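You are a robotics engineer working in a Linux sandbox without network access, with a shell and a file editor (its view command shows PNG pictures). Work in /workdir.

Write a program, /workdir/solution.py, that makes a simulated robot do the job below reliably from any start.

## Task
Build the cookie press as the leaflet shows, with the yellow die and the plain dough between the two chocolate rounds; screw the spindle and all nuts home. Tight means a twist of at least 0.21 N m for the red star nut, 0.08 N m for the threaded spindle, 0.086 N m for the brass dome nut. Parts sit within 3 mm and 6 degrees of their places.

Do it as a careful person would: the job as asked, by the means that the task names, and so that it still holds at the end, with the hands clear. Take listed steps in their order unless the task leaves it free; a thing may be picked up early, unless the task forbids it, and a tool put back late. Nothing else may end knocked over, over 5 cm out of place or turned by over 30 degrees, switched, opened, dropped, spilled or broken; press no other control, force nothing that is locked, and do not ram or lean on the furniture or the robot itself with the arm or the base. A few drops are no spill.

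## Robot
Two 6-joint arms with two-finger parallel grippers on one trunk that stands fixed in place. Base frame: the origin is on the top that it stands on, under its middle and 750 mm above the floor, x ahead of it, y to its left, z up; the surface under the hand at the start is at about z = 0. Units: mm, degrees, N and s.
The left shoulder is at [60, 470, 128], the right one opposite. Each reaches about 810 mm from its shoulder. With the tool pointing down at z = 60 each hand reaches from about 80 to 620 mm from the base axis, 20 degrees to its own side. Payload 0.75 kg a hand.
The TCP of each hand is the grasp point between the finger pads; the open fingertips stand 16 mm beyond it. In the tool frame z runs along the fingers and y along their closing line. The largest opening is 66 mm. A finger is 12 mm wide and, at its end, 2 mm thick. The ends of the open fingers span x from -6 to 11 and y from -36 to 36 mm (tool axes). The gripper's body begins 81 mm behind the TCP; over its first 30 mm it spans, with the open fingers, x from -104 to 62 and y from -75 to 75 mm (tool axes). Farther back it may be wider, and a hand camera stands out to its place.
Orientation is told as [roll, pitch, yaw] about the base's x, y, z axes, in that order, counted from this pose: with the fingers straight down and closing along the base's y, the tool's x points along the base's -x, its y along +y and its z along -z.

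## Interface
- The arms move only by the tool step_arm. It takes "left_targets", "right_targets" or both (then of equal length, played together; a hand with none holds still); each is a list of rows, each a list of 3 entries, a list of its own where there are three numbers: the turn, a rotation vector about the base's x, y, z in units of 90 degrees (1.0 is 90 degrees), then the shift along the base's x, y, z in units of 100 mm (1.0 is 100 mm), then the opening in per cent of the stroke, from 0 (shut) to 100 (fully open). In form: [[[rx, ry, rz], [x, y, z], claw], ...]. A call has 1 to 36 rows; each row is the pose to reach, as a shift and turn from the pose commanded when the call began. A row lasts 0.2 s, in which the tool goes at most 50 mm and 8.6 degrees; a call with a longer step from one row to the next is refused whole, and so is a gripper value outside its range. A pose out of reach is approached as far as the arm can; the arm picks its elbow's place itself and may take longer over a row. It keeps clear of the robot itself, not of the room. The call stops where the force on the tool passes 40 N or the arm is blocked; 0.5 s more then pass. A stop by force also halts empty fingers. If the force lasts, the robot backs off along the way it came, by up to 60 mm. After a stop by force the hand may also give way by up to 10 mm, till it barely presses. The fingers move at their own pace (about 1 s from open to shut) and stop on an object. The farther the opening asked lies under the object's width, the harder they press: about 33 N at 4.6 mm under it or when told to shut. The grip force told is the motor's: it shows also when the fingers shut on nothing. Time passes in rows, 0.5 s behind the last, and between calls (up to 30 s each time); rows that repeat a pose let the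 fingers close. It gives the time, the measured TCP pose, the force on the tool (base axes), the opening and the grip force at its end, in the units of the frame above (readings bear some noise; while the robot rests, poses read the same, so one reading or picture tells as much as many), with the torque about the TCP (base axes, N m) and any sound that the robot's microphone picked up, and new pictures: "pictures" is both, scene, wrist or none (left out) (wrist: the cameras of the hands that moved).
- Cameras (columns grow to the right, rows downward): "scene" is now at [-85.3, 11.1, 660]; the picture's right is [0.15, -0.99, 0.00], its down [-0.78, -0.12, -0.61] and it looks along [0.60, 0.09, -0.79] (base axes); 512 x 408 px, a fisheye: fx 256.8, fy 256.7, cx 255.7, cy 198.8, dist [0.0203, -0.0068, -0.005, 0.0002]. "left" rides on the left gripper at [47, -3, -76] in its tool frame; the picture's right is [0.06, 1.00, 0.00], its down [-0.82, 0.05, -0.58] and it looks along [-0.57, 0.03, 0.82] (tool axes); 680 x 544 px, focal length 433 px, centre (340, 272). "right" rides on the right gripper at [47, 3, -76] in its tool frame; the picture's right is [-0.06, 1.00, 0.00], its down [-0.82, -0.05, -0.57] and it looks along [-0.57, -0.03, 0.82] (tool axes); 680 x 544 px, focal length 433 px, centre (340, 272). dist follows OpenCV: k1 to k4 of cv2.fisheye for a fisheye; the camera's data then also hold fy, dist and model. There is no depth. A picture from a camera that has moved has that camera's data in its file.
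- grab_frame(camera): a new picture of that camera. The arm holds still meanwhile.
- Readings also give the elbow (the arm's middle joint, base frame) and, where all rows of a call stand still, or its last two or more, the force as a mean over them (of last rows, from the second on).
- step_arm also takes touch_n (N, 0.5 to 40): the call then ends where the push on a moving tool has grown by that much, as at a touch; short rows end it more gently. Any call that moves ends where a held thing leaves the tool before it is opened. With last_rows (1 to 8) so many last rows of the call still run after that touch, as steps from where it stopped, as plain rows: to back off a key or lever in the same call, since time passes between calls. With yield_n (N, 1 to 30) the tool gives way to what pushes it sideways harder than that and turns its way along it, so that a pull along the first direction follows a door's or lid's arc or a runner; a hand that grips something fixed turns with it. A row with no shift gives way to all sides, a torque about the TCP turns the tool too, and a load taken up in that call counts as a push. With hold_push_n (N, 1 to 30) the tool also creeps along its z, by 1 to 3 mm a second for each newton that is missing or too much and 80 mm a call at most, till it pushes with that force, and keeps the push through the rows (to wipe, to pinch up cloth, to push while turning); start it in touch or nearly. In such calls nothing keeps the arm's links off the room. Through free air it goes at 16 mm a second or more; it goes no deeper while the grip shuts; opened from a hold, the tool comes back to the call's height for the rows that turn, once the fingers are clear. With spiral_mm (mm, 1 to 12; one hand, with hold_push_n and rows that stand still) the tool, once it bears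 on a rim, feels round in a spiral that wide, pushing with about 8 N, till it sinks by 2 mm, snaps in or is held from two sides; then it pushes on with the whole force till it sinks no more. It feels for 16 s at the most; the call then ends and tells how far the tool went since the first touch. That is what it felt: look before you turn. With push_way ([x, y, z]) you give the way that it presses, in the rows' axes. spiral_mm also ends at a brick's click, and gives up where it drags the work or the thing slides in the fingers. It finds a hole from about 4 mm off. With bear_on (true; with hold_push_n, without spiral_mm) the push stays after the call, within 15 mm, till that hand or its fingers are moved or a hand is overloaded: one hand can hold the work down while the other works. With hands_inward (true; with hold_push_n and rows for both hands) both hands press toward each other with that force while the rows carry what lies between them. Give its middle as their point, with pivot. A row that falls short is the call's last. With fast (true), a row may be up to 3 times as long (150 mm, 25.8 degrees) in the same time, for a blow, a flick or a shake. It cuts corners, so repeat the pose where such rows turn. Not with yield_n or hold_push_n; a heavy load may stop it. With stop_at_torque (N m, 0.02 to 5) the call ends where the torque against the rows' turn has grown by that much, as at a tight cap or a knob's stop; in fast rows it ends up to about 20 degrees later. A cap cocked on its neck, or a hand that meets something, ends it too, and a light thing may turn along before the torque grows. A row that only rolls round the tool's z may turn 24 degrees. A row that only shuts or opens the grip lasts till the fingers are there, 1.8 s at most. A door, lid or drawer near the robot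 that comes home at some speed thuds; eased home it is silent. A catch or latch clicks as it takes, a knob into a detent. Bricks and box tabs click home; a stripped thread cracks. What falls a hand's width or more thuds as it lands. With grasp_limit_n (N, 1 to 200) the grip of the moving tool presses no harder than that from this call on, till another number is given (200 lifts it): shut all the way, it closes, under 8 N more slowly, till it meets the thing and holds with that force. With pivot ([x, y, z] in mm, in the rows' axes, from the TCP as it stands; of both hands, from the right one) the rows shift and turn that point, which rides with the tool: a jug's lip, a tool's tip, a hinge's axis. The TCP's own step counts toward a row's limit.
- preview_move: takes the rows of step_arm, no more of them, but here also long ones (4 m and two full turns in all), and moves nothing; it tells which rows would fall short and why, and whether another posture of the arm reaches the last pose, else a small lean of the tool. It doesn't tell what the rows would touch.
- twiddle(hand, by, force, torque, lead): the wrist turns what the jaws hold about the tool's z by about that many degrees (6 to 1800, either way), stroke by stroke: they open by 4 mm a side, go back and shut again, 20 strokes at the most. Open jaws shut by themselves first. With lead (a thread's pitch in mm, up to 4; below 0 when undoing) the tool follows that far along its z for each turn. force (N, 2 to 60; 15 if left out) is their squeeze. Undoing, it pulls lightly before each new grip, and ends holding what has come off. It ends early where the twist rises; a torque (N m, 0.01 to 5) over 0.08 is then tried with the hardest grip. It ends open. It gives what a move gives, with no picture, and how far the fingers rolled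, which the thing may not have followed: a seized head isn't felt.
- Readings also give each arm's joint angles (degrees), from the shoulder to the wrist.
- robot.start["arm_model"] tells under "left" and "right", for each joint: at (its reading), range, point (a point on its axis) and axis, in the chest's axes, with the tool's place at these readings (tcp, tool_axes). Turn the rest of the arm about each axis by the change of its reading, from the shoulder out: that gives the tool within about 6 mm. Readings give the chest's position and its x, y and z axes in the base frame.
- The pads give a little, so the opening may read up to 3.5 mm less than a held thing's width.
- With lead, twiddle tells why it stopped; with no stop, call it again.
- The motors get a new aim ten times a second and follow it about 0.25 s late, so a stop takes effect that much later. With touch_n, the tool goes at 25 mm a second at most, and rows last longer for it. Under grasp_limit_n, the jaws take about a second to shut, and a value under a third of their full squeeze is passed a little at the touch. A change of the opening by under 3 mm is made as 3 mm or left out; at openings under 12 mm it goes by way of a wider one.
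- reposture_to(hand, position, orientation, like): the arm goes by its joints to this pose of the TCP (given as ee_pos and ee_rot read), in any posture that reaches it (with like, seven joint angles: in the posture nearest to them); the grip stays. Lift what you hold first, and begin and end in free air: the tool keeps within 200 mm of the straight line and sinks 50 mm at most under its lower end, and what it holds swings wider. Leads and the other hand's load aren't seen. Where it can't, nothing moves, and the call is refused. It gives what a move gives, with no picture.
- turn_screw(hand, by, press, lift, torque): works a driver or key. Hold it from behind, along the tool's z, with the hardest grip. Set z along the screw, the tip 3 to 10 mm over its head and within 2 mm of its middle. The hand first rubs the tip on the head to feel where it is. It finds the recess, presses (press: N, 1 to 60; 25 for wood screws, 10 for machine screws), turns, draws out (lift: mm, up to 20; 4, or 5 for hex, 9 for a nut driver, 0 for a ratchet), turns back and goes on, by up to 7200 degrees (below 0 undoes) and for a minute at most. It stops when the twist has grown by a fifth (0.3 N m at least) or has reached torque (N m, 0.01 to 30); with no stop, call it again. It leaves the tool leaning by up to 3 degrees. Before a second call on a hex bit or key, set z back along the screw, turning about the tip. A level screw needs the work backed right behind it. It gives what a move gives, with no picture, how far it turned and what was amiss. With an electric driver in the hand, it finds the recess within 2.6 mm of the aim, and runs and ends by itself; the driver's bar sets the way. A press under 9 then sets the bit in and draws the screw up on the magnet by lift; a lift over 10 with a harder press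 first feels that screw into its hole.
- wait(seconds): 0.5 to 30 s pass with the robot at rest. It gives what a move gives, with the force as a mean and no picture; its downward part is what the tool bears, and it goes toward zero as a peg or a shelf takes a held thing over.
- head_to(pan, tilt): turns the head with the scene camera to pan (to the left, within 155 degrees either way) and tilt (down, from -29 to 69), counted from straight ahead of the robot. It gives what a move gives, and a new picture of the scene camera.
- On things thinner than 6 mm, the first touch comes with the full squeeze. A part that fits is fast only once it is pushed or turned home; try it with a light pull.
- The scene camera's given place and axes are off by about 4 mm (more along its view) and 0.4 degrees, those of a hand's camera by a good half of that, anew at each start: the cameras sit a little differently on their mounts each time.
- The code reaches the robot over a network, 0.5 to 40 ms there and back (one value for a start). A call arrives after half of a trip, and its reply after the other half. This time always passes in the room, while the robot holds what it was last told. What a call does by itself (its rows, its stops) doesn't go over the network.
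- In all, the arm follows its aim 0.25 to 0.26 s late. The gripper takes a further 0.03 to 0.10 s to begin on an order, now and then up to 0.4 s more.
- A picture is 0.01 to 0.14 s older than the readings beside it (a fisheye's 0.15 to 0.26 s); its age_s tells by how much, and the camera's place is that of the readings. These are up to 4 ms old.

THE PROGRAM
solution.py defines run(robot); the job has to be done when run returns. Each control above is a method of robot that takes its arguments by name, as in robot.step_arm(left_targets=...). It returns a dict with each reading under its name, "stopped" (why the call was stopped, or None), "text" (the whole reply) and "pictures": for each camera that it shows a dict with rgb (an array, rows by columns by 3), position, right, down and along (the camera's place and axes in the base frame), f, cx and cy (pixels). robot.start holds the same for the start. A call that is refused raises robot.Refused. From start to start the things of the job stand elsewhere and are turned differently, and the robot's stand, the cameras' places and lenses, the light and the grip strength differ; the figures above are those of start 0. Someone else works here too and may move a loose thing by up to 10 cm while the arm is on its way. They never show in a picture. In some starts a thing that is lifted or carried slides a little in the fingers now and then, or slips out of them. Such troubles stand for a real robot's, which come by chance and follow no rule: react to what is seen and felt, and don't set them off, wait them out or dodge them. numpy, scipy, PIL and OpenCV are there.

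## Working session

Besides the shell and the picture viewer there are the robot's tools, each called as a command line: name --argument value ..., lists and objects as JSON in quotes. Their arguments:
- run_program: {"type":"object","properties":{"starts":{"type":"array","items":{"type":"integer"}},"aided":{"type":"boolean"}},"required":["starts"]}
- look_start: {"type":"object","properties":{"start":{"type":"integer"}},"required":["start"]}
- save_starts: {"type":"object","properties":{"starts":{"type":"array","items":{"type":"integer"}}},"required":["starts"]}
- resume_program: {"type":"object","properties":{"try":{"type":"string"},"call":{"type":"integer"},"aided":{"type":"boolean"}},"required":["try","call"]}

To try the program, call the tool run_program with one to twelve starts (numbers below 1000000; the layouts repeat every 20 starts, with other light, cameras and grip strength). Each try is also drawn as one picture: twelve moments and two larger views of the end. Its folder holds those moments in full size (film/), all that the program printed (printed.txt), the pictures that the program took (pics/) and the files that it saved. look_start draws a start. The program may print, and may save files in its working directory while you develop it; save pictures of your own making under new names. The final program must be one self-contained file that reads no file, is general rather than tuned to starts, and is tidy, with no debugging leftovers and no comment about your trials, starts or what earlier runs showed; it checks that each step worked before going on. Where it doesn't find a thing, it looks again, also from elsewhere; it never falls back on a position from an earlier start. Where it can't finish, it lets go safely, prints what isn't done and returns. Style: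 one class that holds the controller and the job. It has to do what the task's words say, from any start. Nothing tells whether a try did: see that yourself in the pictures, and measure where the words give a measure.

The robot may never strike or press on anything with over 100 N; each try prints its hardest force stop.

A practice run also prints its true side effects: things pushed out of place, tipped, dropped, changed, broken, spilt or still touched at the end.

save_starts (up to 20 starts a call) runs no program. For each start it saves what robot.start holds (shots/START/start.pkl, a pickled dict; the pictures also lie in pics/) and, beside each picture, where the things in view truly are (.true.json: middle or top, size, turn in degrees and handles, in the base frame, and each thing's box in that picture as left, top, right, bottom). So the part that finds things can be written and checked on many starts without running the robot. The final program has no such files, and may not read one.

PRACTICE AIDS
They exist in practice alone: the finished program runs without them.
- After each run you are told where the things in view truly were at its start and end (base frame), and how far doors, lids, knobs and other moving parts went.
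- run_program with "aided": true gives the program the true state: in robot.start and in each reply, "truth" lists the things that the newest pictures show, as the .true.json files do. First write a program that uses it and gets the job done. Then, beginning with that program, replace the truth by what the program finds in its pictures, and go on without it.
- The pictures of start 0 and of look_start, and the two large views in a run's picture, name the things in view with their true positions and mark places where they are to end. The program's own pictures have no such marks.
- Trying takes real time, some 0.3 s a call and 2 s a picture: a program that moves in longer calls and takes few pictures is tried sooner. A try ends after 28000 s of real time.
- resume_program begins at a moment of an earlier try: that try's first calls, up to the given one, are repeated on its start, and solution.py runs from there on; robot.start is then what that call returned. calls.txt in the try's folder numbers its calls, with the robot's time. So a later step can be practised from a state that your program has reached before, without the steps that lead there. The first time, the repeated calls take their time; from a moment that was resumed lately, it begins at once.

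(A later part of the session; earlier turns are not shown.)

```bash
cd /workdir && cat src/10_geom.py src/15_body.py src/20_parts.py src/25_catalogue.py
```

```text
"""Builds the cookie press.

The arms are first calibrated on the leaflet with their hand cameras.  The base
is slid to where both arms reach it.  Then each part is found by its outline,
gripped, measured in the fingers, lined up with its seat by sight, set in by
feel, and looked at again.  Lengths are in mm and angles in degrees; a pose is
a 4 x 4 matrix in the base frame unless its name says otherwise.
"""
from contextlib import suppress
from itertools import combinations, product, takewhile
from types import SimpleNamespace as Record

import cv2
import numpy as np
from scipy import sparse
from scipy.sparse.csgraph import connected_components, dijkstra

# ---------------------------------------------------------------- geometry

X, Y, Z = np.eye(3)
DOWN = np.diag([-1.0, 1.0, -1.0])


def norm(v):
    return np.linalg.norm(v, axis=-1)


def unit(v):
    return v / np.maximum(norm(v), 1e-9)[..., None]


def turn(vector):
    """The rotation matrix of a rotation vector."""
    return cv2.Rodrigues(np.radians(np.asarray(vector, float)))[0]


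def turn_of(matrix):
    """The rotation vector of a rotation matrix or pose."""
    return np.degrees(cv2.Rodrigues(np.ascontiguousarray(matrix[:3, :3]))[0].ravel())


def swing(a, b):
    """The least rotation that takes direction a to direction b."""
    return turn(unit(np.cross(a, b)) * angle(a, b))


def angle(a, b):
    return np.degrees(np.arccos(np.clip(unit(a) @ unit(b), -1, 1)))


def heading(v):
    return np.degrees(np.arctan2(v[1], v[0]))


def wrap(degrees, period=360):
    return (degrees + period / 2) % period - period / 2


def pose(position=(0, 0, 0), rotation=np.eye(3)):
    result = np.eye(4)
    result[:3, :3], result[:3, 3] = rotation, position
    return result


def tool_pose(position, roll=0, pitch=0, yaw=0):
    return pose(position, turn(Z * yaw) @ turn(Y * pitch) @ turn(X * roll) @ DOWN)


def inverse(at):
    return pose(-at[:3, :3].T @ at[:3, 3], at[:3, :3].T)


def carry(at, points):
    return np.asarray(points) @ at[:3, :3].T + at[:3, 3]


def moved(at, shift=(0, 0, 0), rotation=np.eye(3)):
    """A pose shifted, and turned about its own origin, in the outer axes."""
    return pose(at[:3, 3] + shift, rotation @ at[:3, :3])


def offset(at, origin):
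    """The shift and rotation vector that move origin to at."""
    return np.r_[at[:3, 3] - origin[:3, 3], turn_of(at[:3, :3] @ origin[:3, :3].T)]


def stepped(at, step):
    """A pose moved by an offset."""
    return moved(at, step[:3], turn(step[3:]))


def backed(tool, distance):
    return tool @ pose(-Z * distance)


def spun(at, degrees):
    """A pose turned about its own z."""
    return at @ pose(rotation=turn(Z * degrees))


def blend(a, b, share):
    return stepped(a, offset(b, a) * share)


# -------------------------------------------------------------- kinematics

HANDS = ("left", "right")
SIDE = {"left": 1, "right": -1}
SHOULDER = {hand: np.array([60.0, 470.0 * SIDE[hand], 128.0]) for hand in HANDS}
JOINT_AXES = np.array([Z, Y, Y, X, Y, X])
LINKS = np.array([[0, 0, 0], [59.55, 0, 300], [200, 0, 0], [100, 0, 0], [0, 0, 0], [199.7, 0, 0]])
FLANGE = np.array([[0.0, 0, 1], [0, 1, 0], [-1, 0, 0]])
JOINT_LOW = np.array([-150, -60, -56, -168, 14, -168])
JOINT_HIGH = np.array([150, 66, 70, 168, 122, 168])
JOINT_JUMPS = np.array([0.07, 0.09, 0.15, 0, 0, 0])
JOINT_DROOP = np.array([0, 0.16, 0.16, 0.95, 0.65, 0.9])


def chain(hand, joints, shoulder_error=np.zeros(6)):
    """The tool's pose, and a point on and the direction of each joint's axis."""
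    point, rotation, points, axes = SHOULDER[hand] + shoulder_error[:3], turn(shoulder_error[3:]), [], []
    for axis, link, joint in zip(JOINT_AXES, LINKS, joints):
        points.append(point)
        axes.append(rotation @ axis)
        rotation = rotation @ turn(axis * joint)
        point = point + rotation @ link
    return pose(point, rotation @ FLANGE), np.array(points), np.array(axes)


def joints_for(hand, tool):
    """Elbow-up joint angles for a tool pose; a stretched arm if it is too far."""
    wrist = tool[:3, 3] - tool[:3, 2] * LINKS[5, 0] - SHOULDER[hand]
    upper, fore = norm(LINKS[1]), LINKS[2, 0] + LINKS[3, 0]
    crook = np.arctan2(LINKS[1, 0], LINKS[1, 2])
    bend = np.arccos(np.clip((wrist @ wrist - upper ** 2 - fore ** 2) / (2 * upper * fore), -1, 1))
    lean = (np.arctan2(norm(wrist[:2]), wrist[2]) - crook
            - np.arctan2(fore * np.sin(bend), upper + fore * np.cos(bend)))
    arm = [heading(wrist), np.degrees(lean), np.degrees(bend + crook) - 90]
    rest = (turn(Z * arm[0]) @ turn(Y * (arm[1] + arm[2]))).T @ tool[:3, :3] @ FLANGE.T
    return np.r_[arm, np.degrees([np.arctan2(rest[1, 0], -rest[2, 0]), np.arccos(np.clip(rest[0, 0], -1, 1)),
                                  np.arctan2(rest[0, 1], rest[0, 2])])]


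def joint_room(joints):
    """How far the nearest joint is from the end of its usable range."""
    return min((joints - JOINT_LOW).min(), (JOINT_HIGH - joints).min())


def weight_torques(hand, joints):
    """Rough torques (N m) that the arm's own weight puts on its joints."""
    tool, points, axes = chain(hand, joints)
    masses = ((0.8, 0.3 * points[1] + 0.7 * points[2], 2), (0.35, points[2:4].mean(0), 3),
              (0.4, points[3:5].mean(0), 4), (0.75, carry(tool, [-12, 0, -115]), 6))
    torques = np.zeros(6)
    for mass, middle, count in masses:
        lever = middle - points[:count]
        torques[:count] += 0.00981 * mass * (axes[:count, 1] * lever[:, 0] - axes[:count, 0] * lever[:, 1])
    return torques


def friction_play(hand, joints):
    """How far each joint's aim has to lead it before it moves."""
    return [0.24, 0.08, 0.12, 0.08, 0.08, 0.12] + 0.12 * np.abs(weight_torques(hand, joints))


def commanded(hand, joints):
    """The pose to command, friction aside, for the arm to droop to these joint readings."""
    return chain(hand, joints - JOINT_DROOP * weight_torques(hand, joints))[0]


def next_lead(lead, step, play, single):
    """The lead for a step of the joints, be it a single one or a row of a longer move."""
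    if not step.any():
        return np.clip(lead, -play, play)
    if single:
        return np.where(np.abs(step) > 0.03, 0.85 * np.sign(step) * play, np.clip(lead, -0.4 * play, 0.4 * play))
    return np.clip(lead + 12 * step, -0.7 * play, 0.7 * play)


def joint_errors(arm, joints):
    """What the joints truly stand beyond their readings: offsets and sag."""
    return arm.errors[:6] + arm.errors[6:12] * weight_torques(arm.hand, joints)


def true_chain(arm, joints):
    return chain(arm.hand, joints + joint_errors(arm, joints), arm.errors[18:])


def tip_rates(arm, tip):
    """How a point of the tool shifts, and the tool turns, for a degree of each joint."""
    tool, points, axes = true_chain(arm, arm.joints)
    return np.c_[np.radians(np.cross(axes, carry(tool, tip) - points)), axes].T


def wrist_rows(arm, tip, shifts):
    """Joint rows in which the wrist alone shifts a point of the tool in x and y, and turns it about z."""
    return arm.joints + np.pad(shifts @ np.linalg.pinv(tip_rates(arm, tip)[[0, 1, 5], 3:], 0.15).T, ((0, 0), (3, 0)))


def readings_for(arm, tool):
    """The joint readings at which the tool truly has this pose."""
    shoulder = pose(SHOULDER[arm.hand])
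    joints = joints_for(arm.hand, shoulder @ inverse(stepped(shoulder, arm.errors[18:])) @ tool)
    return joints - joint_errors(arm, joints - joint_errors(arm, joints))


def mount_error(arm):
    return pose(arm.errors[12:15], turn(arm.errors[15:18]))


# --------------------------------------------------------------- clearance
# The hand and its load are convex bodies in the tool frame; all else is points.

OPEN = 66.0
FINGER = np.array([*product((-4, 8), (0, 2), [16]), *product((-29, 30), (4, 26), (-45, -56))], float)
FACES = unit(np.array([*(d for d in product((-1, 0, 1), repeat=3) if any(d)),
                       (61, 0, 22), (-61, 0, 25), (0, 61, 24), (0, -61, 24)], float))
HAND_BOXES = (((-20, 20), (-62, 62), (-77, -55)), ((-19, 19), (-75, 75), (-100, -77)),
              ((-110, -38), (-22, 22), (-137, -98)), ((-40, 14), (-25, 25), (-135, -88)),
              ((14, 62), (-13, 13), (-104, -74)), ((-38, 38), (-20, 20), (-235, -135)),
              ((-24, 24), (-38, 38), (-235, -135)))
FOREARM_RADIUS = 38
JOINT_LEVERS = np.array([8.0, 8.0, 6.0, 3.5, 3.5, 1.8])


def finger_corners(opening, sign):
    return (FINGER + Y * opening / 2) * [1, sign, 1]


def hand_body(opening, load=None):
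    """The hand at this opening, with the points of what it holds."""
    bodies = [finger_corners(opening, 1), finger_corners(opening, -1)]
    bodies += [np.array(list(product(*box)), float) for box in HAND_BOXES] + ([] if load is None else [load])
    return Record(limits=np.array([(body @ FACES.T).max(0) for body in bodies], np.float32),
                  corners=np.vstack(bodies))


def hand_gap(body, tool, points, enough=25.0):
    """The least distance of the points from the hand, counted up to `enough`."""
    local = carry(inverse(tool), points)
    local = local[((local > body.corners.min(0) - enough) & (local < body.corners.max(0) + enough)).all(1)]
    heights = (FACES @ local.T).astype(np.float32)
    return (heights - body.limits[:, :, None]).max(1).min(initial=enough)


def arm_gap(arm, body, joints, points, enough=25.0):
    """The least distance of hand and forearm from the points and the table."""
    tool, knots, _ = true_chain(arm, joints)
    run, local = knots[4] - knots[2], points[points[:, 2] > knots[4, 2] - FOREARM_RADIUS - enough] - knots[2]
    forearm = norm(local - np.outer(np.clip(local @ run / (run @ run), 0, 1), run)).min(initial=1e3)
    return min(hand_gap(body, tool, points, enough), forearm - FOREARM_RADIUS, carry(tool, body.corners)[:, 2].min())


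def grid(xs, ys, zs):
    return np.array(list(product(xs, ys, zs)), float)


def robot_points():
    """The mast, which leans back, and the arms' pedestals."""
    mast = grid((-40, 0, 42), (-42, -21, 0, 21, 42), range(0, 76, 15))
    pole = grid((20, 52), (-20, 0, 20), range(75, 520, 18))
    pole[:, 0] -= pole[:, 2] / 3
    ring = grid(range(-105, 106, 21), range(-105, 106, 21), (10, 45, 80))
    ring = ring[np.abs(norm(ring[:, :2]) - 95) < 14]
    return np.vstack([mast, pole] + [ring + SHOULDER[hand] * [1, 1, 0] for hand in HANDS])


def route(arm, body, goal, points, margin, dice):
    """Joint stations that lead to goal clear of the points (a lazy roadmap), or None."""
    ends = np.array([arm.joints, goal])
    nodes = list(ends)
    shifts = [(share, Z * rise) for share in (0, 1) for rise in (30, 60, 100, 150, 200)]
    shifts += zip(np.clip(dice.uniform(-0.3, 1.3, 150), 0, 1), dice.normal(Z * 70, 70, (150, 3)))
    for share, shift in shifts:
        tool = moved(true_chain(arm, ends[0] + share * (goal - ends[0]))[0], shift)
        nodes.append(np.clip(readings_for(arm, tool), JOINT_LOW, JOINT_HIGH))
    end_gaps = np.array([arm_gap(arm, body, joints, points) for joints in ends])

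    def clear(joints):
        needed = (0.8 * end_gaps - 0.5 + 0.008 * margin * norm((joints - ends) * JOINT_LEVERS)).min()
        return arm_gap(arm, body, joints, points) > min(margin, needed)

    nodes = np.array(nodes[:2] + [joints for joints in nodes[2:] if clear(joints)])
    lengths, checked = norm((nodes[:, None] - nodes) * JOINT_LEVERS) + 40, set()
    for _ in range(600):
        onward = dijkstra(lengths, indices=1, return_predecessors=True)[1]
        if onward[0] < 0:
            break
        way = [0]
        while way[-1] != 1:
            way.append(onward[way[-1]])
        for a, b in zip(way, way[1:]):
            between = np.linspace(nodes[a], nodes[b], int(lengths[a, b] / 7))[1:-1]
            if (a, b) not in checked and not all(map(clear, dice.permutation(between))):
                lengths[a, b] = lengths[b, a] = 0
                break
            checked.add((a, b))
        else:
            return nodes[way[1:]]
    return None


# ------------------------------------------------------------------- parts
# A part's origin is the middle of its underside, and its z is up as fitted.

PROPPED = 25  # about the tilt of a part that lies on the edge of the board or the mat


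def solid(outline, bottom, top, x=0.0, holes=(), rounding=(0.8, 0.8), crests=()):
    """An upright cylinder (a radius) or convex prism (corners); holes are (x, y, radius), crests a thread's heights."""
    return Record(outline=outline, bottom=bottom, top=top, centre=np.array([x, 0.0]),
                  holes=holes, rounding=rounding, crests=crests, round=np.isscalar(outline))


def oblong(length, width):
    return np.array([[1, 1], [-1, 1], [-1, -1], [1, -1]]) * [length / 2, width / 2]


def circle(radius, count, phase=0.0):
    angles = np.radians(phase) + np.arange(count) * 2 * np.pi / count
    return radius * np.c_[np.cos(angles), np.sin(angles)]


def bore(radius):
    return [(0.0, 0.0, radius)]


def at_height(points, z):
    return np.c_[points, np.broadcast_to(z, len(points))]


def sides(corners):
    """The start, run and outward normal of each side of a polygon."""
    run = np.roll(corners, -1, 0) - corners
    return corners, run, unit(run[:, ::-1] * [1, -1])


def edge_table(solids, spacing):
    """Points along all edges: place, the two faces' normals and the edge's rounding."""
    rows = []

    def add(points, first, second, rounding):
        rows.append(np.c_[points, first + 0 * points, second + 0 * points, np.full(len(points), rounding)])

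    for s in solids:
        rims = []
        for x, y, radius, outward in ([(*s.centre, s.outline, 1)] if s.round else []) + [(*h, -1) for h in s.holes]:
            ring = circle(1, max(12, int(2 * np.pi * radius / spacing)))
            rims.append((ring * radius + [x, y], ring * outward))
        if not s.round:
            corners, runs, normals = sides(s.outline)
            heights = np.arange(s.bottom + s.rounding[0] + spacing / 2, s.top - s.rounding[1], spacing)
            for corner, run, normal, before in zip(corners, runs, normals, np.roll(normals, 1, 0)):
                shares = np.linspace(0, 1, int(norm(run) / spacing) + 2)[1:-1, None]
                rims.append((corner + shares * run, normal + 0 * shares))
                add(np.r_[corner, 0] + np.outer(heights, Z), np.r_[normal, 0], np.r_[before, 0], s.rounding[1])
        for points, normals in rims:
            add(at_height(points, s.bottom), at_height(normals, 0), -Z, s.rounding[0])
            add(at_height(points, s.top), at_height(normals, 0), Z, s.rounding[1])
            for z in s.crests:
                add(at_height(points, z), unit(at_height(normals, 0.3)), unit(at_height(normals, -0.3)), 0)
    return np.vstack(rows)


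def flank_table(solids, spacing):
    """Points along the axes of all cylinders, with their radii."""
    return np.array([[*s.centre, z, s.outline] for s in solids if s.round
                     for z in np.arange(s.bottom + s.rounding[0] + spacing / 2, s.top - s.rounding[1], spacing)]
                    ).reshape(-1, 4)


def shape(colour, solids, spacing=3.0, repeat=0, clarity=0.85, tilts=(0, PROPPED, 90, 180), painted=np.inf):
    """A kind of thing.

    repeat is the turn about its z after which it is the same again (0 if it is round), clarity
    the evidence that good pictures give of it, and tilts are those at which it can come to lie.
    It has its colour up to the height `painted`.
    """
    edges, flanks = edge_table(solids, spacing), flank_table(solids, spacing)
    skin = [edges[:, :3]] + [at_height(circle(r, max(6, int(r))) + [x, y], z) for x, y, z, r in flanks[::2]]
    skin = np.vstack(skin)
    return Record(solids=solids, edges=edges, flanks=flanks, skin=skin, height=skin[:, 2].max(),
                  radius=norm(skin[:, :2]).max(), colour=colour, repeat=repeat, clarity=clarity, tilts=tilts,
                  painted=painted)


POST_X, POST_TOP, COLLAR_TOP = 64.0, 202.0, 52.0


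def post(x):
    return [solid(9, 14, COLLAR_TOP, x, rounding=(0, 0.6)), solid(5, COLLAR_TOP, 174, x, rounding=(0, 1)),
            solid(4, 174, POST_TOP, x, rounding=(0, 1.5))]


def plate(width, thickness, holes=()):
    return solid(oblong(158, width), 0, thickness, rounding=(0.2, 0.2),
                 holes=[*holes, (POST_X, 0, 5.8), (-POST_X, 0, 5.8)])


FORMS = {
    "base": shape("teal", [solid(oblong(180, 115), 0, 14, rounding=(2.5, 2.5)), *post(POST_X), *post(-POST_X),
                           solid(33.2, 14, 16.3, holes=bore(31), rounding=(0, 0.8))],
                  repeat=180, tilts=[0], painted=COLLAR_TOP),
    "cradle": shape("teal", [plate(58, 10, bore(23.5))], repeat=180, tilts=[0]),
    "bridge": shape("teal", [plate(32, 14), solid(12.9, 14, 20, holes=bore(7), rounding=(0, 1.2))],
                    repeat=180, tilts=[0]),
    "cup": shape("brass", [solid(22.5, 0, 13, holes=bore(18)), solid(28, 9, 30, holes=bore(23.9), rounding=(1.5, 1.5))]),
    "hand grip": shape("black", [solid(29, 0, 12, holes=bore(23.5), rounding=(2, 2)), solid(11, 0, 12, holes=bore(4.8))],
                       2.5, clarity=0.75),
    "yellow die": shape("yellow", [solid(22.5, 0, 9, holes=at_height(circle(10.8, 6), 3.9), rounding=(0.6, 0.6))],
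                        repeat=60),
    "red die": shape("red", [solid(22.5, 0, 9)]),
    "blue die": shape("blue", [solid(22.5, 0, 9)]),
    "dish": shape("steel", [solid(29, 0, 16, holes=bore(26.7), rounding=(3, 0.8)), solid(26.7, 0, 2.5, rounding=(0, 0))]),
    "chocolate dough": shape("brown", [solid(18, 0, 22, rounding=(2.4, 2.4))]),
    "plain dough": shape("cream", [solid(18, 0, 22, rounding=(2.4, 2.4))]),
    "star nut": shape("red", [solid(circle(16.3, 6), 3, 17, holes=bore(4.4), rounding=(0.3, 0.3)),
                              solid(9, 0, 3, holes=bore(4.4), rounding=(0.3, 0))], 2, repeat=60),
    "piston": shape("white", [solid(19, 0, 10.5, rounding=(1.3, 1.3)), solid(7, 10.5, 26, rounding=(0, 1.2))], 2.5),
    "dome nut": shape("brass", [solid(12.5, 0, 16, rounding=(0, 0)), solid(11.7, 12, 22, rounding=(0, 6.5))],
                      2, clarity=0.8),
    "spacer": shape("steel", [solid(9, 0, 110, holes=bore(5.7), rounding=(1, 1))], 2.5, clarity=0.8, tilts=[0, 90]),
    "barrel": shape("clear", [solid(22.5, 0, 80, holes=bore(19.8), rounding=(0.3, 0.3))], clarity=0.72, tilts=[0, 90]),
    "holder": shape("wood", [solid(14, 0, 24, holes=bore(7.3), rounding=(0, 1.5))], 2, clarity=0.72, tilts=[0]),
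    "spindle": shape("steel", [solid(5.6, 0, 48, rounding=(1.5, 0), crests=np.arange(5.4, 46, 4)),
                               solid(circle(14.6, 8, 22.5), 48, 63, rounding=(0.5, 0.5)),
                               solid(4, 63, 86, rounding=(0, 1))], 2, repeat=45, clarity=0.5, tilts=[80.5, 0, 93, 70]),
}


def grasps(width, floor, force=200, step=15, spot=(0, 0), peg=0):
    """How a part is held: its width there, the fingertips' height on it and the squeeze.

    There is one for a wide and one for a narrow opening of the fingers.  step is the turn between
    the ways to hold it, spot is where it is held, and peg the height of the peg that it is kept on.
    """
    return [Record(width=width, opening=min(width + gap, OPEN), floor=floor, force=force, soft=force < 7, step=step,
                   spot=spot, peg=peg) for gap in (14, 7)]


# A second kind of grasp only serves to set a hemmed-in part aside.
GRASPS = {
    "base": grasps(18, 37), "dish": grasps(58, 8), "yellow die": grasps(45, 4.8), "cup": grasps(56, 15),
    "cradle": grasps(58, 1.8, step=180, spot=(8, 0)) + grasps(5.5, 1.8, step=180, spot=(0, 26)),
    "barrel": grasps(45, 55, force=15), "piston": grasps(14, 13), "spacer": grasps(18, 88, peg=35),
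    "chocolate dough": grasps(36, 11, force=3.5), "plain dough": grasps(36, 11, force=3.5),
    "bridge": grasps(32, 2.5, step=180) + grasps(26, 15.2), "star nut": grasps(28, 5, step=60),
    "spindle": grasps(27, 49, step=45), "hand grip": grasps(58, 2), "dome nut": grasps(25, 3)}


def seating(part, onto, height, entry, x=0.0, fall=0.0, bite=3.5, play=6.0, thread=None):
    """A part's place on another.

    It enters `entry` above that place, has to be felt going in by `bite`, and is let go `fall`
    above its place, where the hand can go no deeper.  Seen within `play` of its axis, it is
    in its guide.  thread is a screw's pitch and the twist that is tight.
    """
    return Record(part=part, onto=onto, place=pose((x, 0, height)), entry=entry, fall=fall, bite=bite, play=play,
                  thread=thread)


LEAFLET = (
    seating("dish", "base", 14, 2.5, bite=-2, play=3.2), seating("cradle", "base", COLLAR_TOP, 150, fall=39),
    seating("yellow die", "cup", 13, 17, fall=13, bite=1.9), seating("cup", "cradle", 0, 10), seating("barrel", "cup", 22, 8),
    seating("chocolate dough 1", "barrel", 0, 80, fall=74), seating("plain dough", "barrel", 22, 58, fall=52),
    seating("chocolate dough 2", "barrel", 44, 36, fall=30), seating("piston", "barrel", 66, 14, fall=2),
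    seating("spacer 1", "base", 62, 140, POST_X), seating("spacer 2", "base", 62, 140, -POST_X),
    seating("bridge", "base", 172, 30),
    seating("star nut 1", "base", 186, 16, POST_X, thread=(1.25, 0.21)),
    seating("star nut 2", "base", 186, 16, -POST_X, thread=(1.25, 0.21)),
    seating("spindle", "bridge", -4.5, 24.5, thread=(4, 0.08)), seating("hand grip", "spindle", 63, 23),
    seating("dome nut", "spindle", 75.5, 11, bite=1, thread=(1.25, 0.086)))
FOOTING = seating("base", None, 0, 0)
STAND = seating("spindle", "holder", 0, 24)


def grip_pose(hold, pitch, pad=3.0):
    """The tool's pose in the frame of the part that it grips; pad is the part's place across the fingers."""
    lean = np.radians(abs(pitch))
    depth = 3 + 8 * np.sin(lean) ** 2
    height = hold.floor + depth * np.cos(lean) + 6 * np.sin(lean)
    return tool_pose((*hold.spot, height), pitch=pitch) @ pose((-pad, 0, depth - 16))
```

```bash
cd /workdir && cat src/30_vision.py src/35_search.py
```

```text
# ------------------------------------------------------------------ vision

# Ranges of hue (degrees), saturation and value (per cent).
COLOURS = {"teal": ((160, 202), (18, 100), (10, 120)), "red": ((-15, 16), (42, 100), (15, 120)),
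           "blue": ((202, 245), (35, 100), (15, 120)), "yellow": ((36, 60), (45, 100), (35, 120)),
           "brass": ((32, 68), (40, 100), (12, 120)), "cream": ((35, 62), (20, 50), (36, 120)),
           "brown": ((5, 40), (26, 70), (5, 48)), "wood": ((20, 40), (28, 68), (25, 120)),
           "white": ((-60, 300), (0, 17), (45, 120)), "black": ((-60, 300), (0, 32), (0, 44)),
           "steel": ((-60, 300), (0, 55), (22, 120)), "clear": ((-60, 300), (0, 100), (0, 120)),
           "board or mat": ((15, 170), (14, 100), (12, 120)), "cloth": ((35, 170), (56, 100), (10, 120))}


def project(view, points):
    local = (points - view.camera[:3, 3]) @ view.camera[:3, :3]
    return local[..., :2] / np.maximum(local[..., 2:], 1.0) * view.focal + view.centre


def rays(view, pixels):
    return at_height((pixels - view.centre) / view.focal, 1) @ view.camera[:3, :3].T


def sample(image, pixels):
    """Bilinear values at a two-dimensional array of pixels; zero outside."""
    return cv2.remap(image, pixels.astype(np.float32), None, cv2.INTER_LINEAR)


def pixels_of(image, pixels):
    return image[tuple(pixels.round().astype(int).T[::-1])]


def hidden(solids, eye, points):
    """Which points are behind the solids, as seen from eye (all in the solids' frame)."""
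    ray = eye - points
    length = norm(ray)
    ray = ray / length[:, None] + 1e-9
    flat = (ray[:, :2] ** 2).sum(1)

    def through(centre, radius):
        start = points[:, :2] - centre
        middle = -(start * ray[:, :2]).sum(1) / flat
        half = np.sqrt(np.maximum(middle ** 2 - ((start ** 2).sum(1) - radius ** 2) / flat, 0))
        return middle - half, middle + half

    result = np.zeros(len(points), bool)
    for s in solids:
        if s.round:
            enter, leave = through(s.centre, s.outline)
        else:
            corners, _, normals = sides(s.outline)
            rate = ray[:, :2] @ normals.T
            cross = ((corners * normals).sum(1) - points[:, :2] @ normals.T) / rate
            enter, leave = np.where(rate < 0, cross, -1e9).max(1), np.where(rate > 0, cross, 1e9).min(1)
        low, high = (s.bottom - points[:, 2]) / ray[:, 2], (s.top - points[:, 2]) / ray[:, 2]
        enter = np.maximum(np.maximum(enter, np.minimum(low, high)), 1.0 + max(s.rounding))
        leave = np.minimum(np.minimum(leave, np.maximum(low, high)), length)
        inside = leave > enter
        for x, y, radius in s.holes:
            first, last = through([x, y], radius + 0.3)
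            inside &= (first > enter) | (last < leave)
        result |= inside
    return result


def contour(form, eye):
    """Points, tangents and outward directions of the edges that face eye, and which are outline."""
    place, first, second, rounding = np.split(form.edges, [3, 6, 9], 1)
    sight = eye - place
    facing = ((first * sight).sum(1) > 0).astype(int) + ((second * sight).sum(1) > 0)
    place, first, second, rounding, sight, outline = (
        a[facing > 0] for a in (place, first, second, rounding, sight, facing == 1))
    tangent, between = unit(np.cross(first, second)), first + second
    outward = unit(np.cross(tangent, sight))
    outward *= np.sign((outward * between).sum(1))[:, None]
    core = place - rounding * between / (1 + (first * second).sum(1))[:, None]
    points = core + rounding * np.where(outline[:, None], outward, unit(between))
    parts = [(points, tangent, outward, outline)]
    flanks = form.flanks[norm(eye[:2] - form.flanks[:, :2]) > form.flanks[:, 3] + 1]
    sight = eye[:2] - flanks[:, :2]
    for sign in (1, -1):
        bearing = np.arctan2(sight[:, 1], sight[:, 0]) + sign * np.arccos(flanks[:, 3] / norm(sight))
        outward = at_height(np.c_[np.cos(bearing), np.sin(bearing)], 0)
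        parts.append((flanks[:, :3] + flanks[:, 3:] * outward, Z + 0 * outward, outward, np.ones(len(flanks), bool)))
    return [np.concatenate(column) for column in zip(*parts)]


def uncovered(eye, points, others, through="clear"):
    """Which points no other thing hides from eye, bar those of the colour that it sees through."""
    seen = np.ones(len(points), bool)
    middle = points.mean(0)
    spread = norm(points - middle).max()
    for form, at in others:
        gap = norm(np.cross(middle_of(form, at) - eye, unit(middle - eye)))
        if form.colour != through and gap < spread + np.hypot(form.radius, form.height / 2):
            back = inverse(at)
            seen &= ~hidden(form.solids, carry(back, eye), carry(back, points))
    return seen


def in_sight(view, points, others):
    """Which points lie in the picture, clear of the fingers and of other things."""
    return (sample(view.free, project(view, points)[None])[0] > 0) & uncovered(view.camera[:3, 3], points, others)


def visible_edges(view, form, at, others=()):
    eye = carry(inverse(at), view.camera[:3, 3])
    points, tangent, outward, outline = contour(form, eye)
    if form.colour != "clear":
        bare = ~hidden(form.solids, eye, points)
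        points, tangent, outward, outline = points[bare], tangent[bare], outward[bare], outline[bare]
    seen = in_sight(view, carry(at, points), others)
    pixels, ahead, aside = (project(view, carry(at, p[seen])) for p in (points, points + tangent, points + outward))
    normal = unit(ahead - pixels)[:, ::-1] * [1, -1]
    normal *= np.where(((aside - pixels) * normal).sum(1) < 0, -1, 1)[:, None]
    return Record(points=carry(at, points[seen]), pixels=pixels, normal=normal, outline=outline[seen],
                  weight=norm(ahead - pixels) / np.maximum(norm(aside - pixels), 1e-6), share=seen.mean())


def edge_profiles(view, edges, reach, clear):
    """Edge strength (0 to 1) across each edge point, at half-pixel steps within reach."""
    steps = np.arange(-reach - 3, reach + 3.1, 0.5)
    across = edges.pixels[:, None] + edges.normal[:, None] * steps[:, None]
    along = edges.normal[:, None, ::-1] * [1, -1]
    values = np.mean([sample(view.lab, across + along * k) for k in ((-4, -2, 0, 2, 4) if clear else (-1.5, 0, 1.5))], 0)
    sharp = values[:, 8:-4] - values[:, 4:-8] - 0.2 * (values[:, 12:] - values[:, :-12])
    strength = norm(sharp) / 100
    return steps[6:-6], strength / (strength + (2.0 if clear else 5.0))


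def covariance(slack, axes=np.eye(3), lever=np.zeros(3)):
    """The covariance of an offset at a lever's end, with these standard deviations along and about the axes."""
    both = np.kron(np.eye(2), axes)
    both[:3, 3:] = np.radians(np.cross(axes.T, lever)).T
    return slack if np.ndim(slack) == 2 else both @ np.diag(np.square(slack)) @ both.T


def fit(views, form, at, prior, slack, others=(), reaches=(7, 4, 3, 2, 2)):
    """The pose near `at` whose edges lie on those in the pictures.

    slack tells how far the pose may stray from prior: a standard deviation for
    each part of offset(), or their covariance.
    """
    stiffness = np.linalg.inv(covariance(slack))
    for reach in reaches:
        matrix, pull = stiffness.copy(), -stiffness @ offset(at, prior)
        for view in views:
            edges = visible_edges(view, form, at, others)
            if len(edges.points) < 6:
                continue
            steps, strength = edge_profiles(view, edges, reach + 1, form.colour == "clear")
            before, here, after = strength[:, :-2], strength[:, 1:-1], strength[:, 2:]
            merit = here ** 2 * ((here >= before) & (here >= after)) * np.exp(-(steps[1:-1] / reach) ** 2)
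            pick = np.arange(len(merit)), merit.argmax(1)
            curve = np.minimum((before + after - 2 * here)[pick], -1e-6)
            miss = steps[1:-1][pick[1]] + 0.25 * (before - after)[pick] / curve
            local = carry(inverse(view.camera), edges.points)
            rate = np.c_[edges.normal, -(edges.normal * local[:, :2]).sum(1) / local[:, 2]]
            rate = rate * view.focal / local[:, 2:] @ view.camera[:3, :3].T
            rate = np.c_[rate, np.radians(np.cross(edges.points - at[:3, 3], rate))]
            weight = merit[pick] * edges.weight * np.where(edges.outline, 1.0, 0.4) / (0.8 * reach) ** 2
            matrix += rate.T @ (rate * weight[:, None])
            pull += rate.T @ (miss * weight)
        at = stepped(at, np.linalg.solve(matrix, pull))
    return at


def evidence(views, form, at, others=()):
    """How well (0 to 1) the pictures show this form's edges and colour at this pose."""
    found, expected, tinted, rim = 0.0, 15.0, 2.0, 4.0
    for view in views:
        edges = visible_edges(view, form, at, others)
        if len(edges.points) < 6:
            continue
        steps, strength = edge_profiles(view, edges, 1.5, form.colour == "clear")
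        grain = pixels_of(view.grain, edges.pixels + edges.normal * steps[strength.argmax(1), None]) / 100
        doubled = (edges.normal @ [1, 1j]) ** 2
        aligned = np.clip((grain[:, 0] * doubled.real + grain[:, 1] * doubled.imag - 0.4) / 0.4, 0, 1)
        weight = edges.weight * np.where(edges.outline, 1.0, 0.5)
        found += weight @ (aligned * np.minimum(strength.max(1) / 0.6, 1))
        expected += weight.sum()
        bare = edges.outline & uncovered(view.camera[:3, 3], edges.points, others, None)
        bare &= carry(inverse(at), edges.points)[:, 2] < form.painted
        inside = (edges.pixels - 2.5 * edges.normal)[bare]
        tinted += has_colour(pixels_of(view.hsv, inside), form.colour).sum()
        rim += len(inside)
    return found / expected * min(1, tinted / rim / 0.45)


def ribbing(views, form, at, others):
    """How plainly (0 to 1) the pictures show the stripes of a form's thread, if it has one."""
    core, plainness = form.solids[0], [0.0]
    if not len(core.crests):
        return 1.0
    heights = np.arange(core.crests[0], core.crests[-1], 0.5)
    wave = np.exp(2j * np.pi * heights / (core.crests[1] - core.crests[0]))
    for view, aside in product(views, (-25, 0, 25)):
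        eye = carry(inverse(at), view.camera[:3, 3])
        line = turn(Z * aside) @ unit(eye * [1, 1, 0]) * core.outline + np.outer(heights, Z)
        seen = ~hidden(form.solids, eye, line) & in_sight(view, carry(at, line), others)
        if seen.sum() > 30:
            light = sample(view.lab, project(view, carry(at, line[seen]))[None])[0, :, 0] / 100
            plainness.append(3 * abs(np.mean((light - light.mean()) * wave[seen])) / (light.std() + 2))
    return min(max(plainness), 1)


def has_colour(hsv, colour):
    low, high = ((np.transpose(COLOURS[colour]) + [60, 0, 0]) // [2, 1, 1]).astype(np.uint8)
    return ((hsv >= low) & (hsv <= high)).all(-1)


def orient(view):
    """Gives a view its true camera pose and the mask of what the fingers leave free."""
    view.tool = true_chain(view.arm, view.joints)[0]
    view.camera = view.tool @ mount_error(view.arm) @ view.mount
    free = np.ones(view.rgb.shape[:2], np.uint8)
    for sign in (1, -1):
        corners = project(view, carry(view.tool, finger_corners(view.width, sign)))
        cv2.fillConvexPoly(free, cv2.convexHull(corners.astype(np.int32)), 0)
    view.free = cv2.erode(free, np.ones((13, 13)), borderValue=0)
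    return view


def develop(view):
    """Turns a view's picture into its colours, the grain of its edges and their strength by direction."""
    rgb, view.rgb = (view.rgb / (255 * view.arm.cast)).astype(np.float32), None
    lab = cv2.cvtColor(rgb, cv2.COLOR_RGB2Lab)
    hsv = cv2.cvtColor(cv2.GaussianBlur(rgb, (0, 0), 0.8), cv2.COLOR_RGB2HSV)
    smooth = cv2.GaussianBlur(lab, (0, 0), 0.8)
    slope = cv2.Scharr(smooth, -1, 1, 0, scale=1 / 16) + 1j * cv2.Scharr(smooth, -1, 0, 1, scale=1 / 16)
    doubled = (slope ** 2).sum(2)
    tensor = cv2.GaussianBlur(np.dstack([doubled.real, doubled.imag, np.abs(doubled)]), (0, 0), 1.0)
    grain, contrast = tensor[..., :2] / (tensor[..., 2:] + 1e-6), tensor[::2, ::2, 2:]
    ridges = np.clip((grain[::2, ::2] @ circle(1, 8).T - 0.3) / 0.5, 0, 1) * contrast / (contrast + 9)
    view.hsv = np.dstack([(hsv[..., 0] + 60) % 360 / 2, 100 * hsv[..., 1:]]).astype(np.uint8)
    view.lab, view.grain = (100 * lab).astype(np.int16), (100 * grain).astype(np.int8)
    view.ridges = (255 * ridges).astype(np.uint8)
    return view


def hide(view, form, at):
    """Masks out of a view what a thing covers."""
    if form.colour != "clear":
        pixels = grid(range(0, view.free.shape[0], 4), range(0, view.free.shape[1], 4), [0])[:, 1::-1]
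        eye, back = view.camera[:3, 3], inverse(at)
        covered = hidden(form.solids, carry(back, eye), carry(back, eye + 500 * rays(view, pixels)))
        bare = np.ones_like(view.free)
        bare[::4, ::4] = ~covered.reshape(bare[::4, ::4].shape)
        view.free = view.free * cv2.erode(bare, np.ones((13, 13)))


def colour_cast(views):
    """A camera's tint, given that most of the room is grey or white."""
    pixels = np.vstack([view.rgb[::8, ::8][view.free[::8, ::8] > 0] for view in views]).astype(float)
    pixels = pixels[(pixels.min(1) > 40) & (pixels.max(1) < 250)]
    return np.median(pixels / pixels.mean(1)[:, None], 0)


# ------------------------------------------------------------------ search

SUPPORTS = (0.0, 10.0)
TILE = 48
TILE_OFFSETS = grid(range(-26, 27, 2), range(-26, 27, 2), (-5, 0, 5))


def middle_of(form, at):
    return carry(at, Z * form.height / 2)


def lowest(form, at):
    return carry(at, form.skin)[:, 2].min()


def overlaps(form, at, others):
    """Whether a thing at this pose would reach into another."""
    core = carry(at, np.vstack([form.skin[::5] * 0.8 + Z * form.height * 0.1, Z * form.height / 2]))
    for other, place in others:
        if norm(middle_of(other, place) - core[-1]) < 9:
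            return True
        local = carry(inverse(place), core)
        for s in other.solids:
            flat = local[(local[:, 2] > s.bottom + 1) & (local[:, 2] < s.top - 1), :2] - s.centre
            if s.round:
                inside = norm(flat) < s.outline - 1
            else:
                corners, _, normals = sides(s.outline)
                inside = (flat @ normals.T < (corners * normals).sum(1) - 1).all(1)
            for x, y, radius in s.holes:
                inside &= norm(flat - [x, y]) > radius + 1
            if inside.any():
                return True
    return False


def best_views(views, form, at, count):
    """The views that show most of a thing from nearest."""
    points = carry(at, form.skin[::max(1, len(form.skin) // 40)])
    shares = np.array([sample(view.free, project(view, points)[None]).mean() for view in views])
    worth = shares ** 2 / [max(norm(view.camera[:3, 3] - points.mean(0)), 150) for view in views]
    return [views[index] for index in np.argsort(-worth)[:count] if shares[index] > 0.35]


def resting_turns(form, tilt):
    """Rotations, spaced finely enough for matching, of a thing that lies at this tilt."""
    def spaced(span, lever):
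        return np.linspace(0, span, max(1, int(np.ceil(span * lever / 400))), endpoint=False)

    lever = np.hypot(form.height / 2, form.radius / 2) * abs(np.sin(np.radians(tilt))) * 1.1
    spins = [0] if 45 < tilt < 135 else spaced(form.repeat, form.radius)
    return [turn(Z * way) @ turn(Y * tilt) @ turn(Z * spin) for way in spaced(360, lever) for spin in spins]


def matches(views, form, tiles, rotations):
    """For each tile and rotation, the best place for the form's outline, best first."""
    windows, hits = {}, []
    for view in views:
        tint = cv2.dilate(has_colour(view.hsv[::2, ::2], form.colour).astype(np.uint8), np.ones((5, 5)))
        ridges = cv2.blur(cv2.dilate(view.ridges * tint[..., None], np.ones((3, 3))), (3, 3))
        windows[id(view)] = np.pad(ridges.transpose(2, 0, 1), ((0, 0), (60, 60), (60, 60))), tint
    for tile in tiles:
        chosen = best_views(views, form, pose(tile), 3)
        patch = tile + TILE_OFFSETS[::7] * max(1, form.radius / 30) + Z * min(form.height / 2, 12)
        tinted = [sample(windows[id(view)][1], project(view, patch)[None] / 2).mean() for view in chosen]
        if len(chosen) < min(2, len(views)) or np.mean(tinted) < 0.06:
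            continue
        for rotation in rotations:
            at = pose(tile - rotation @ Z * form.height / 2, rotation)
            at = moved(at, Z * (5 - lowest(form, at)))
            total, count = 0.0, 20
            for view in chosen:
                edges = visible_edges(view, form, at)
                use = np.flatnonzero(edges.weight > 0.3)
                use = use[::1 + len(use) // 110]
                if len(use) < 6:
                    continue
                anchor = np.median(edges.points, 0)
                shifts = (project(view, anchor + TILE_OFFSETS) - project(view, anchor)) / 2
                half = int(min(np.abs(shifts).max() + 1, 60))
                column, row = (edges.pixels[use] / 2).round().astype(int).T + 60 - half
                way = np.round(np.arctan2(*edges.normal[use].T[::-1]) * 8 / np.pi).astype(int) % 8
                stack = np.lib.stride_tricks.sliding_window_view(windows[id(view)][0], (2 * half + 1,) * 2, (1, 2))
                total += sample(stack[way, row, column].sum(0, np.uint16), shifts[None] + half)[0] / 255
                count += len(use)
            if count > 20:
                hits.append((total.max() / count, moved(at, TILE_OFFSETS[total.argmax()])))
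    return sorted(hits, key=lambda hit: -hit[0])


def laid(form, place, way, tilt):
    """The pose of a thing that rests with its middle over a place, its top tilted toward a heading."""
    at = pose(place, turn(Z * way) @ turn(Y * tilt)) @ pose(-Z * form.height / 2)
    return moved(at, Z * (place[2] - lowest(form, at)))


def resting_tilt(form, at):
    """The tilt nearest to a thing's at which it can rest on the level."""
    return min(set(form.tilts) - {PROPPED}, key=lambda tilt: abs(tilt - angle(at[:3, 2], Z)))


def at_rest(views, form, at, others):
    """The evidence for and the pose of a loose thing that lies near `at`; it is level unless seen to lean."""
    views = best_views(views, form, at, 5)
    leaning = fit(views, form, at, at, [5, 5, 3, 8, 8, 8], others)
    tilt, depth = resting_tilt(form, leaning), lowest(form, leaning)
    place = np.r_[middle_of(form, leaning)[:2], min(SUPPORTS, key=lambda height: abs(height - depth))]
    level = laid(form, place, heading(leaning[:3, 2] if 0 < tilt < 180 else leaning[:3, 0]), tilt)
    level = fit(views, form, level, level, [5, 5, 0.7, 0.05, 0.05, 8], others)
    scores = evidence(views, form, level, others), evidence(views, form, leaning, others) * (depth > -4)
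    score, at = (scores[1], leaning) if scores[1] > scores[0] + 0.05 else (scores[0], level)
    return score * (0.3 + 0.7 * ribbing(views, form, at, others)), at


def candidates(views, form, tiles, tilt, others, fence):
    """Evidence and pose of the likeliest places of a form on these tiles, off the points of a fence."""
    picked = []
    for _, at in matches(views, form, tiles, resting_turns(form, tilt)):
        middle = middle_of(form, at)
        near = sum(norm(middle - middle_of(form, place)) < 12 for place in picked)
        if len(picked) < 6 and near < 2 and norm(fence - middle).min() > 16 and not overlaps(form, at, others):
            picked.append(at)
    found = [at_rest(views, form, at, others) for at in picked]
    return [hit for hit in found if not overlaps(form, hit[1], others)]


def polish(views, form, at, near, far, others, dice, tries=16):
    """The evidence for and the pose of a thing expected at `at`.

    It is fitted within the slack `near`; fits from random starts within `far`
    take its place only if they are clearly better.
    """
    best = fit(views, form, at, at, near, others)
    score = evidence(views, form, best, others)
    bar = score + 0.07
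    for step in dice.multivariate_normal(np.zeros(6), covariance(far), tries):
        start = stepped(at, step)
        place = fit(views, form, start, start, far, others, reaches=(16, 10, 6, 4, 3, 2, 2))
        found = evidence(views, form, place, others)
        if found > bar:
            best, score, bar = place, found, found
    return score, best


def leaflet_points(spots, dice):
    """Points all over the leaflet, which is the plane that holds most of the spots."""
    spots = spots[(spots[:, 2] > 30) & (spots[:, 0] < 720)]
    trios = spots[dice.integers(len(spots), size=(100, 3))]
    normals = unit(np.cross(trios[:, 1] - trios[:, 0], trios[:, 2] - trios[:, 0]) + 1e-6)
    close = np.abs(spots @ normals.T - (trios[:, 0] * normals).sum(1)) < 4
    spots = spots[close[:, close.sum(0).argmax()]]
    plane = np.linalg.lstsq(at_height(spots[:, 1:], 1), spots[:, 0], rcond=None)[0]
    points = grid([0], np.arange(spots[:, 1].min() - 30, spots[:, 1].max() + 40, 12), range(0, 310, 12))
    points[:, 0] = at_height(points[:, 1:], 1) @ plane
    return points


def coloured_points(views, colour, height):
    """The points at this height that have this colour in nearly all views; an oblong gets its hidden corners."""
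    points = grid(range(150, 620, 7), range(-640, 760, 7), [height]).reshape(-1, 200, 3)
    votes = sum(sample(np.dstack([view.free, view.free * has_colour(view.hsv, colour)]), project(view, points))
                for view in views)
    mask = ((votes[..., 0] > 1) & (votes[..., 1] > 0.8 * votes[..., 0])).astype(np.uint8)
    for patch in cv2.findContours(mask, cv2.RETR_EXTERNAL, cv2.CHAIN_APPROX_SIMPLE)[0]:
        corners = cv2.boxPoints(cv2.minAreaRect(patch))
        if cv2.contourArea(cv2.convexHull(patch)) > 0.88 * cv2.contourArea(corners):
            cv2.fillConvexPoly(mask, corners.round().astype(np.int32), 1)
    return points[mask > 0]
```

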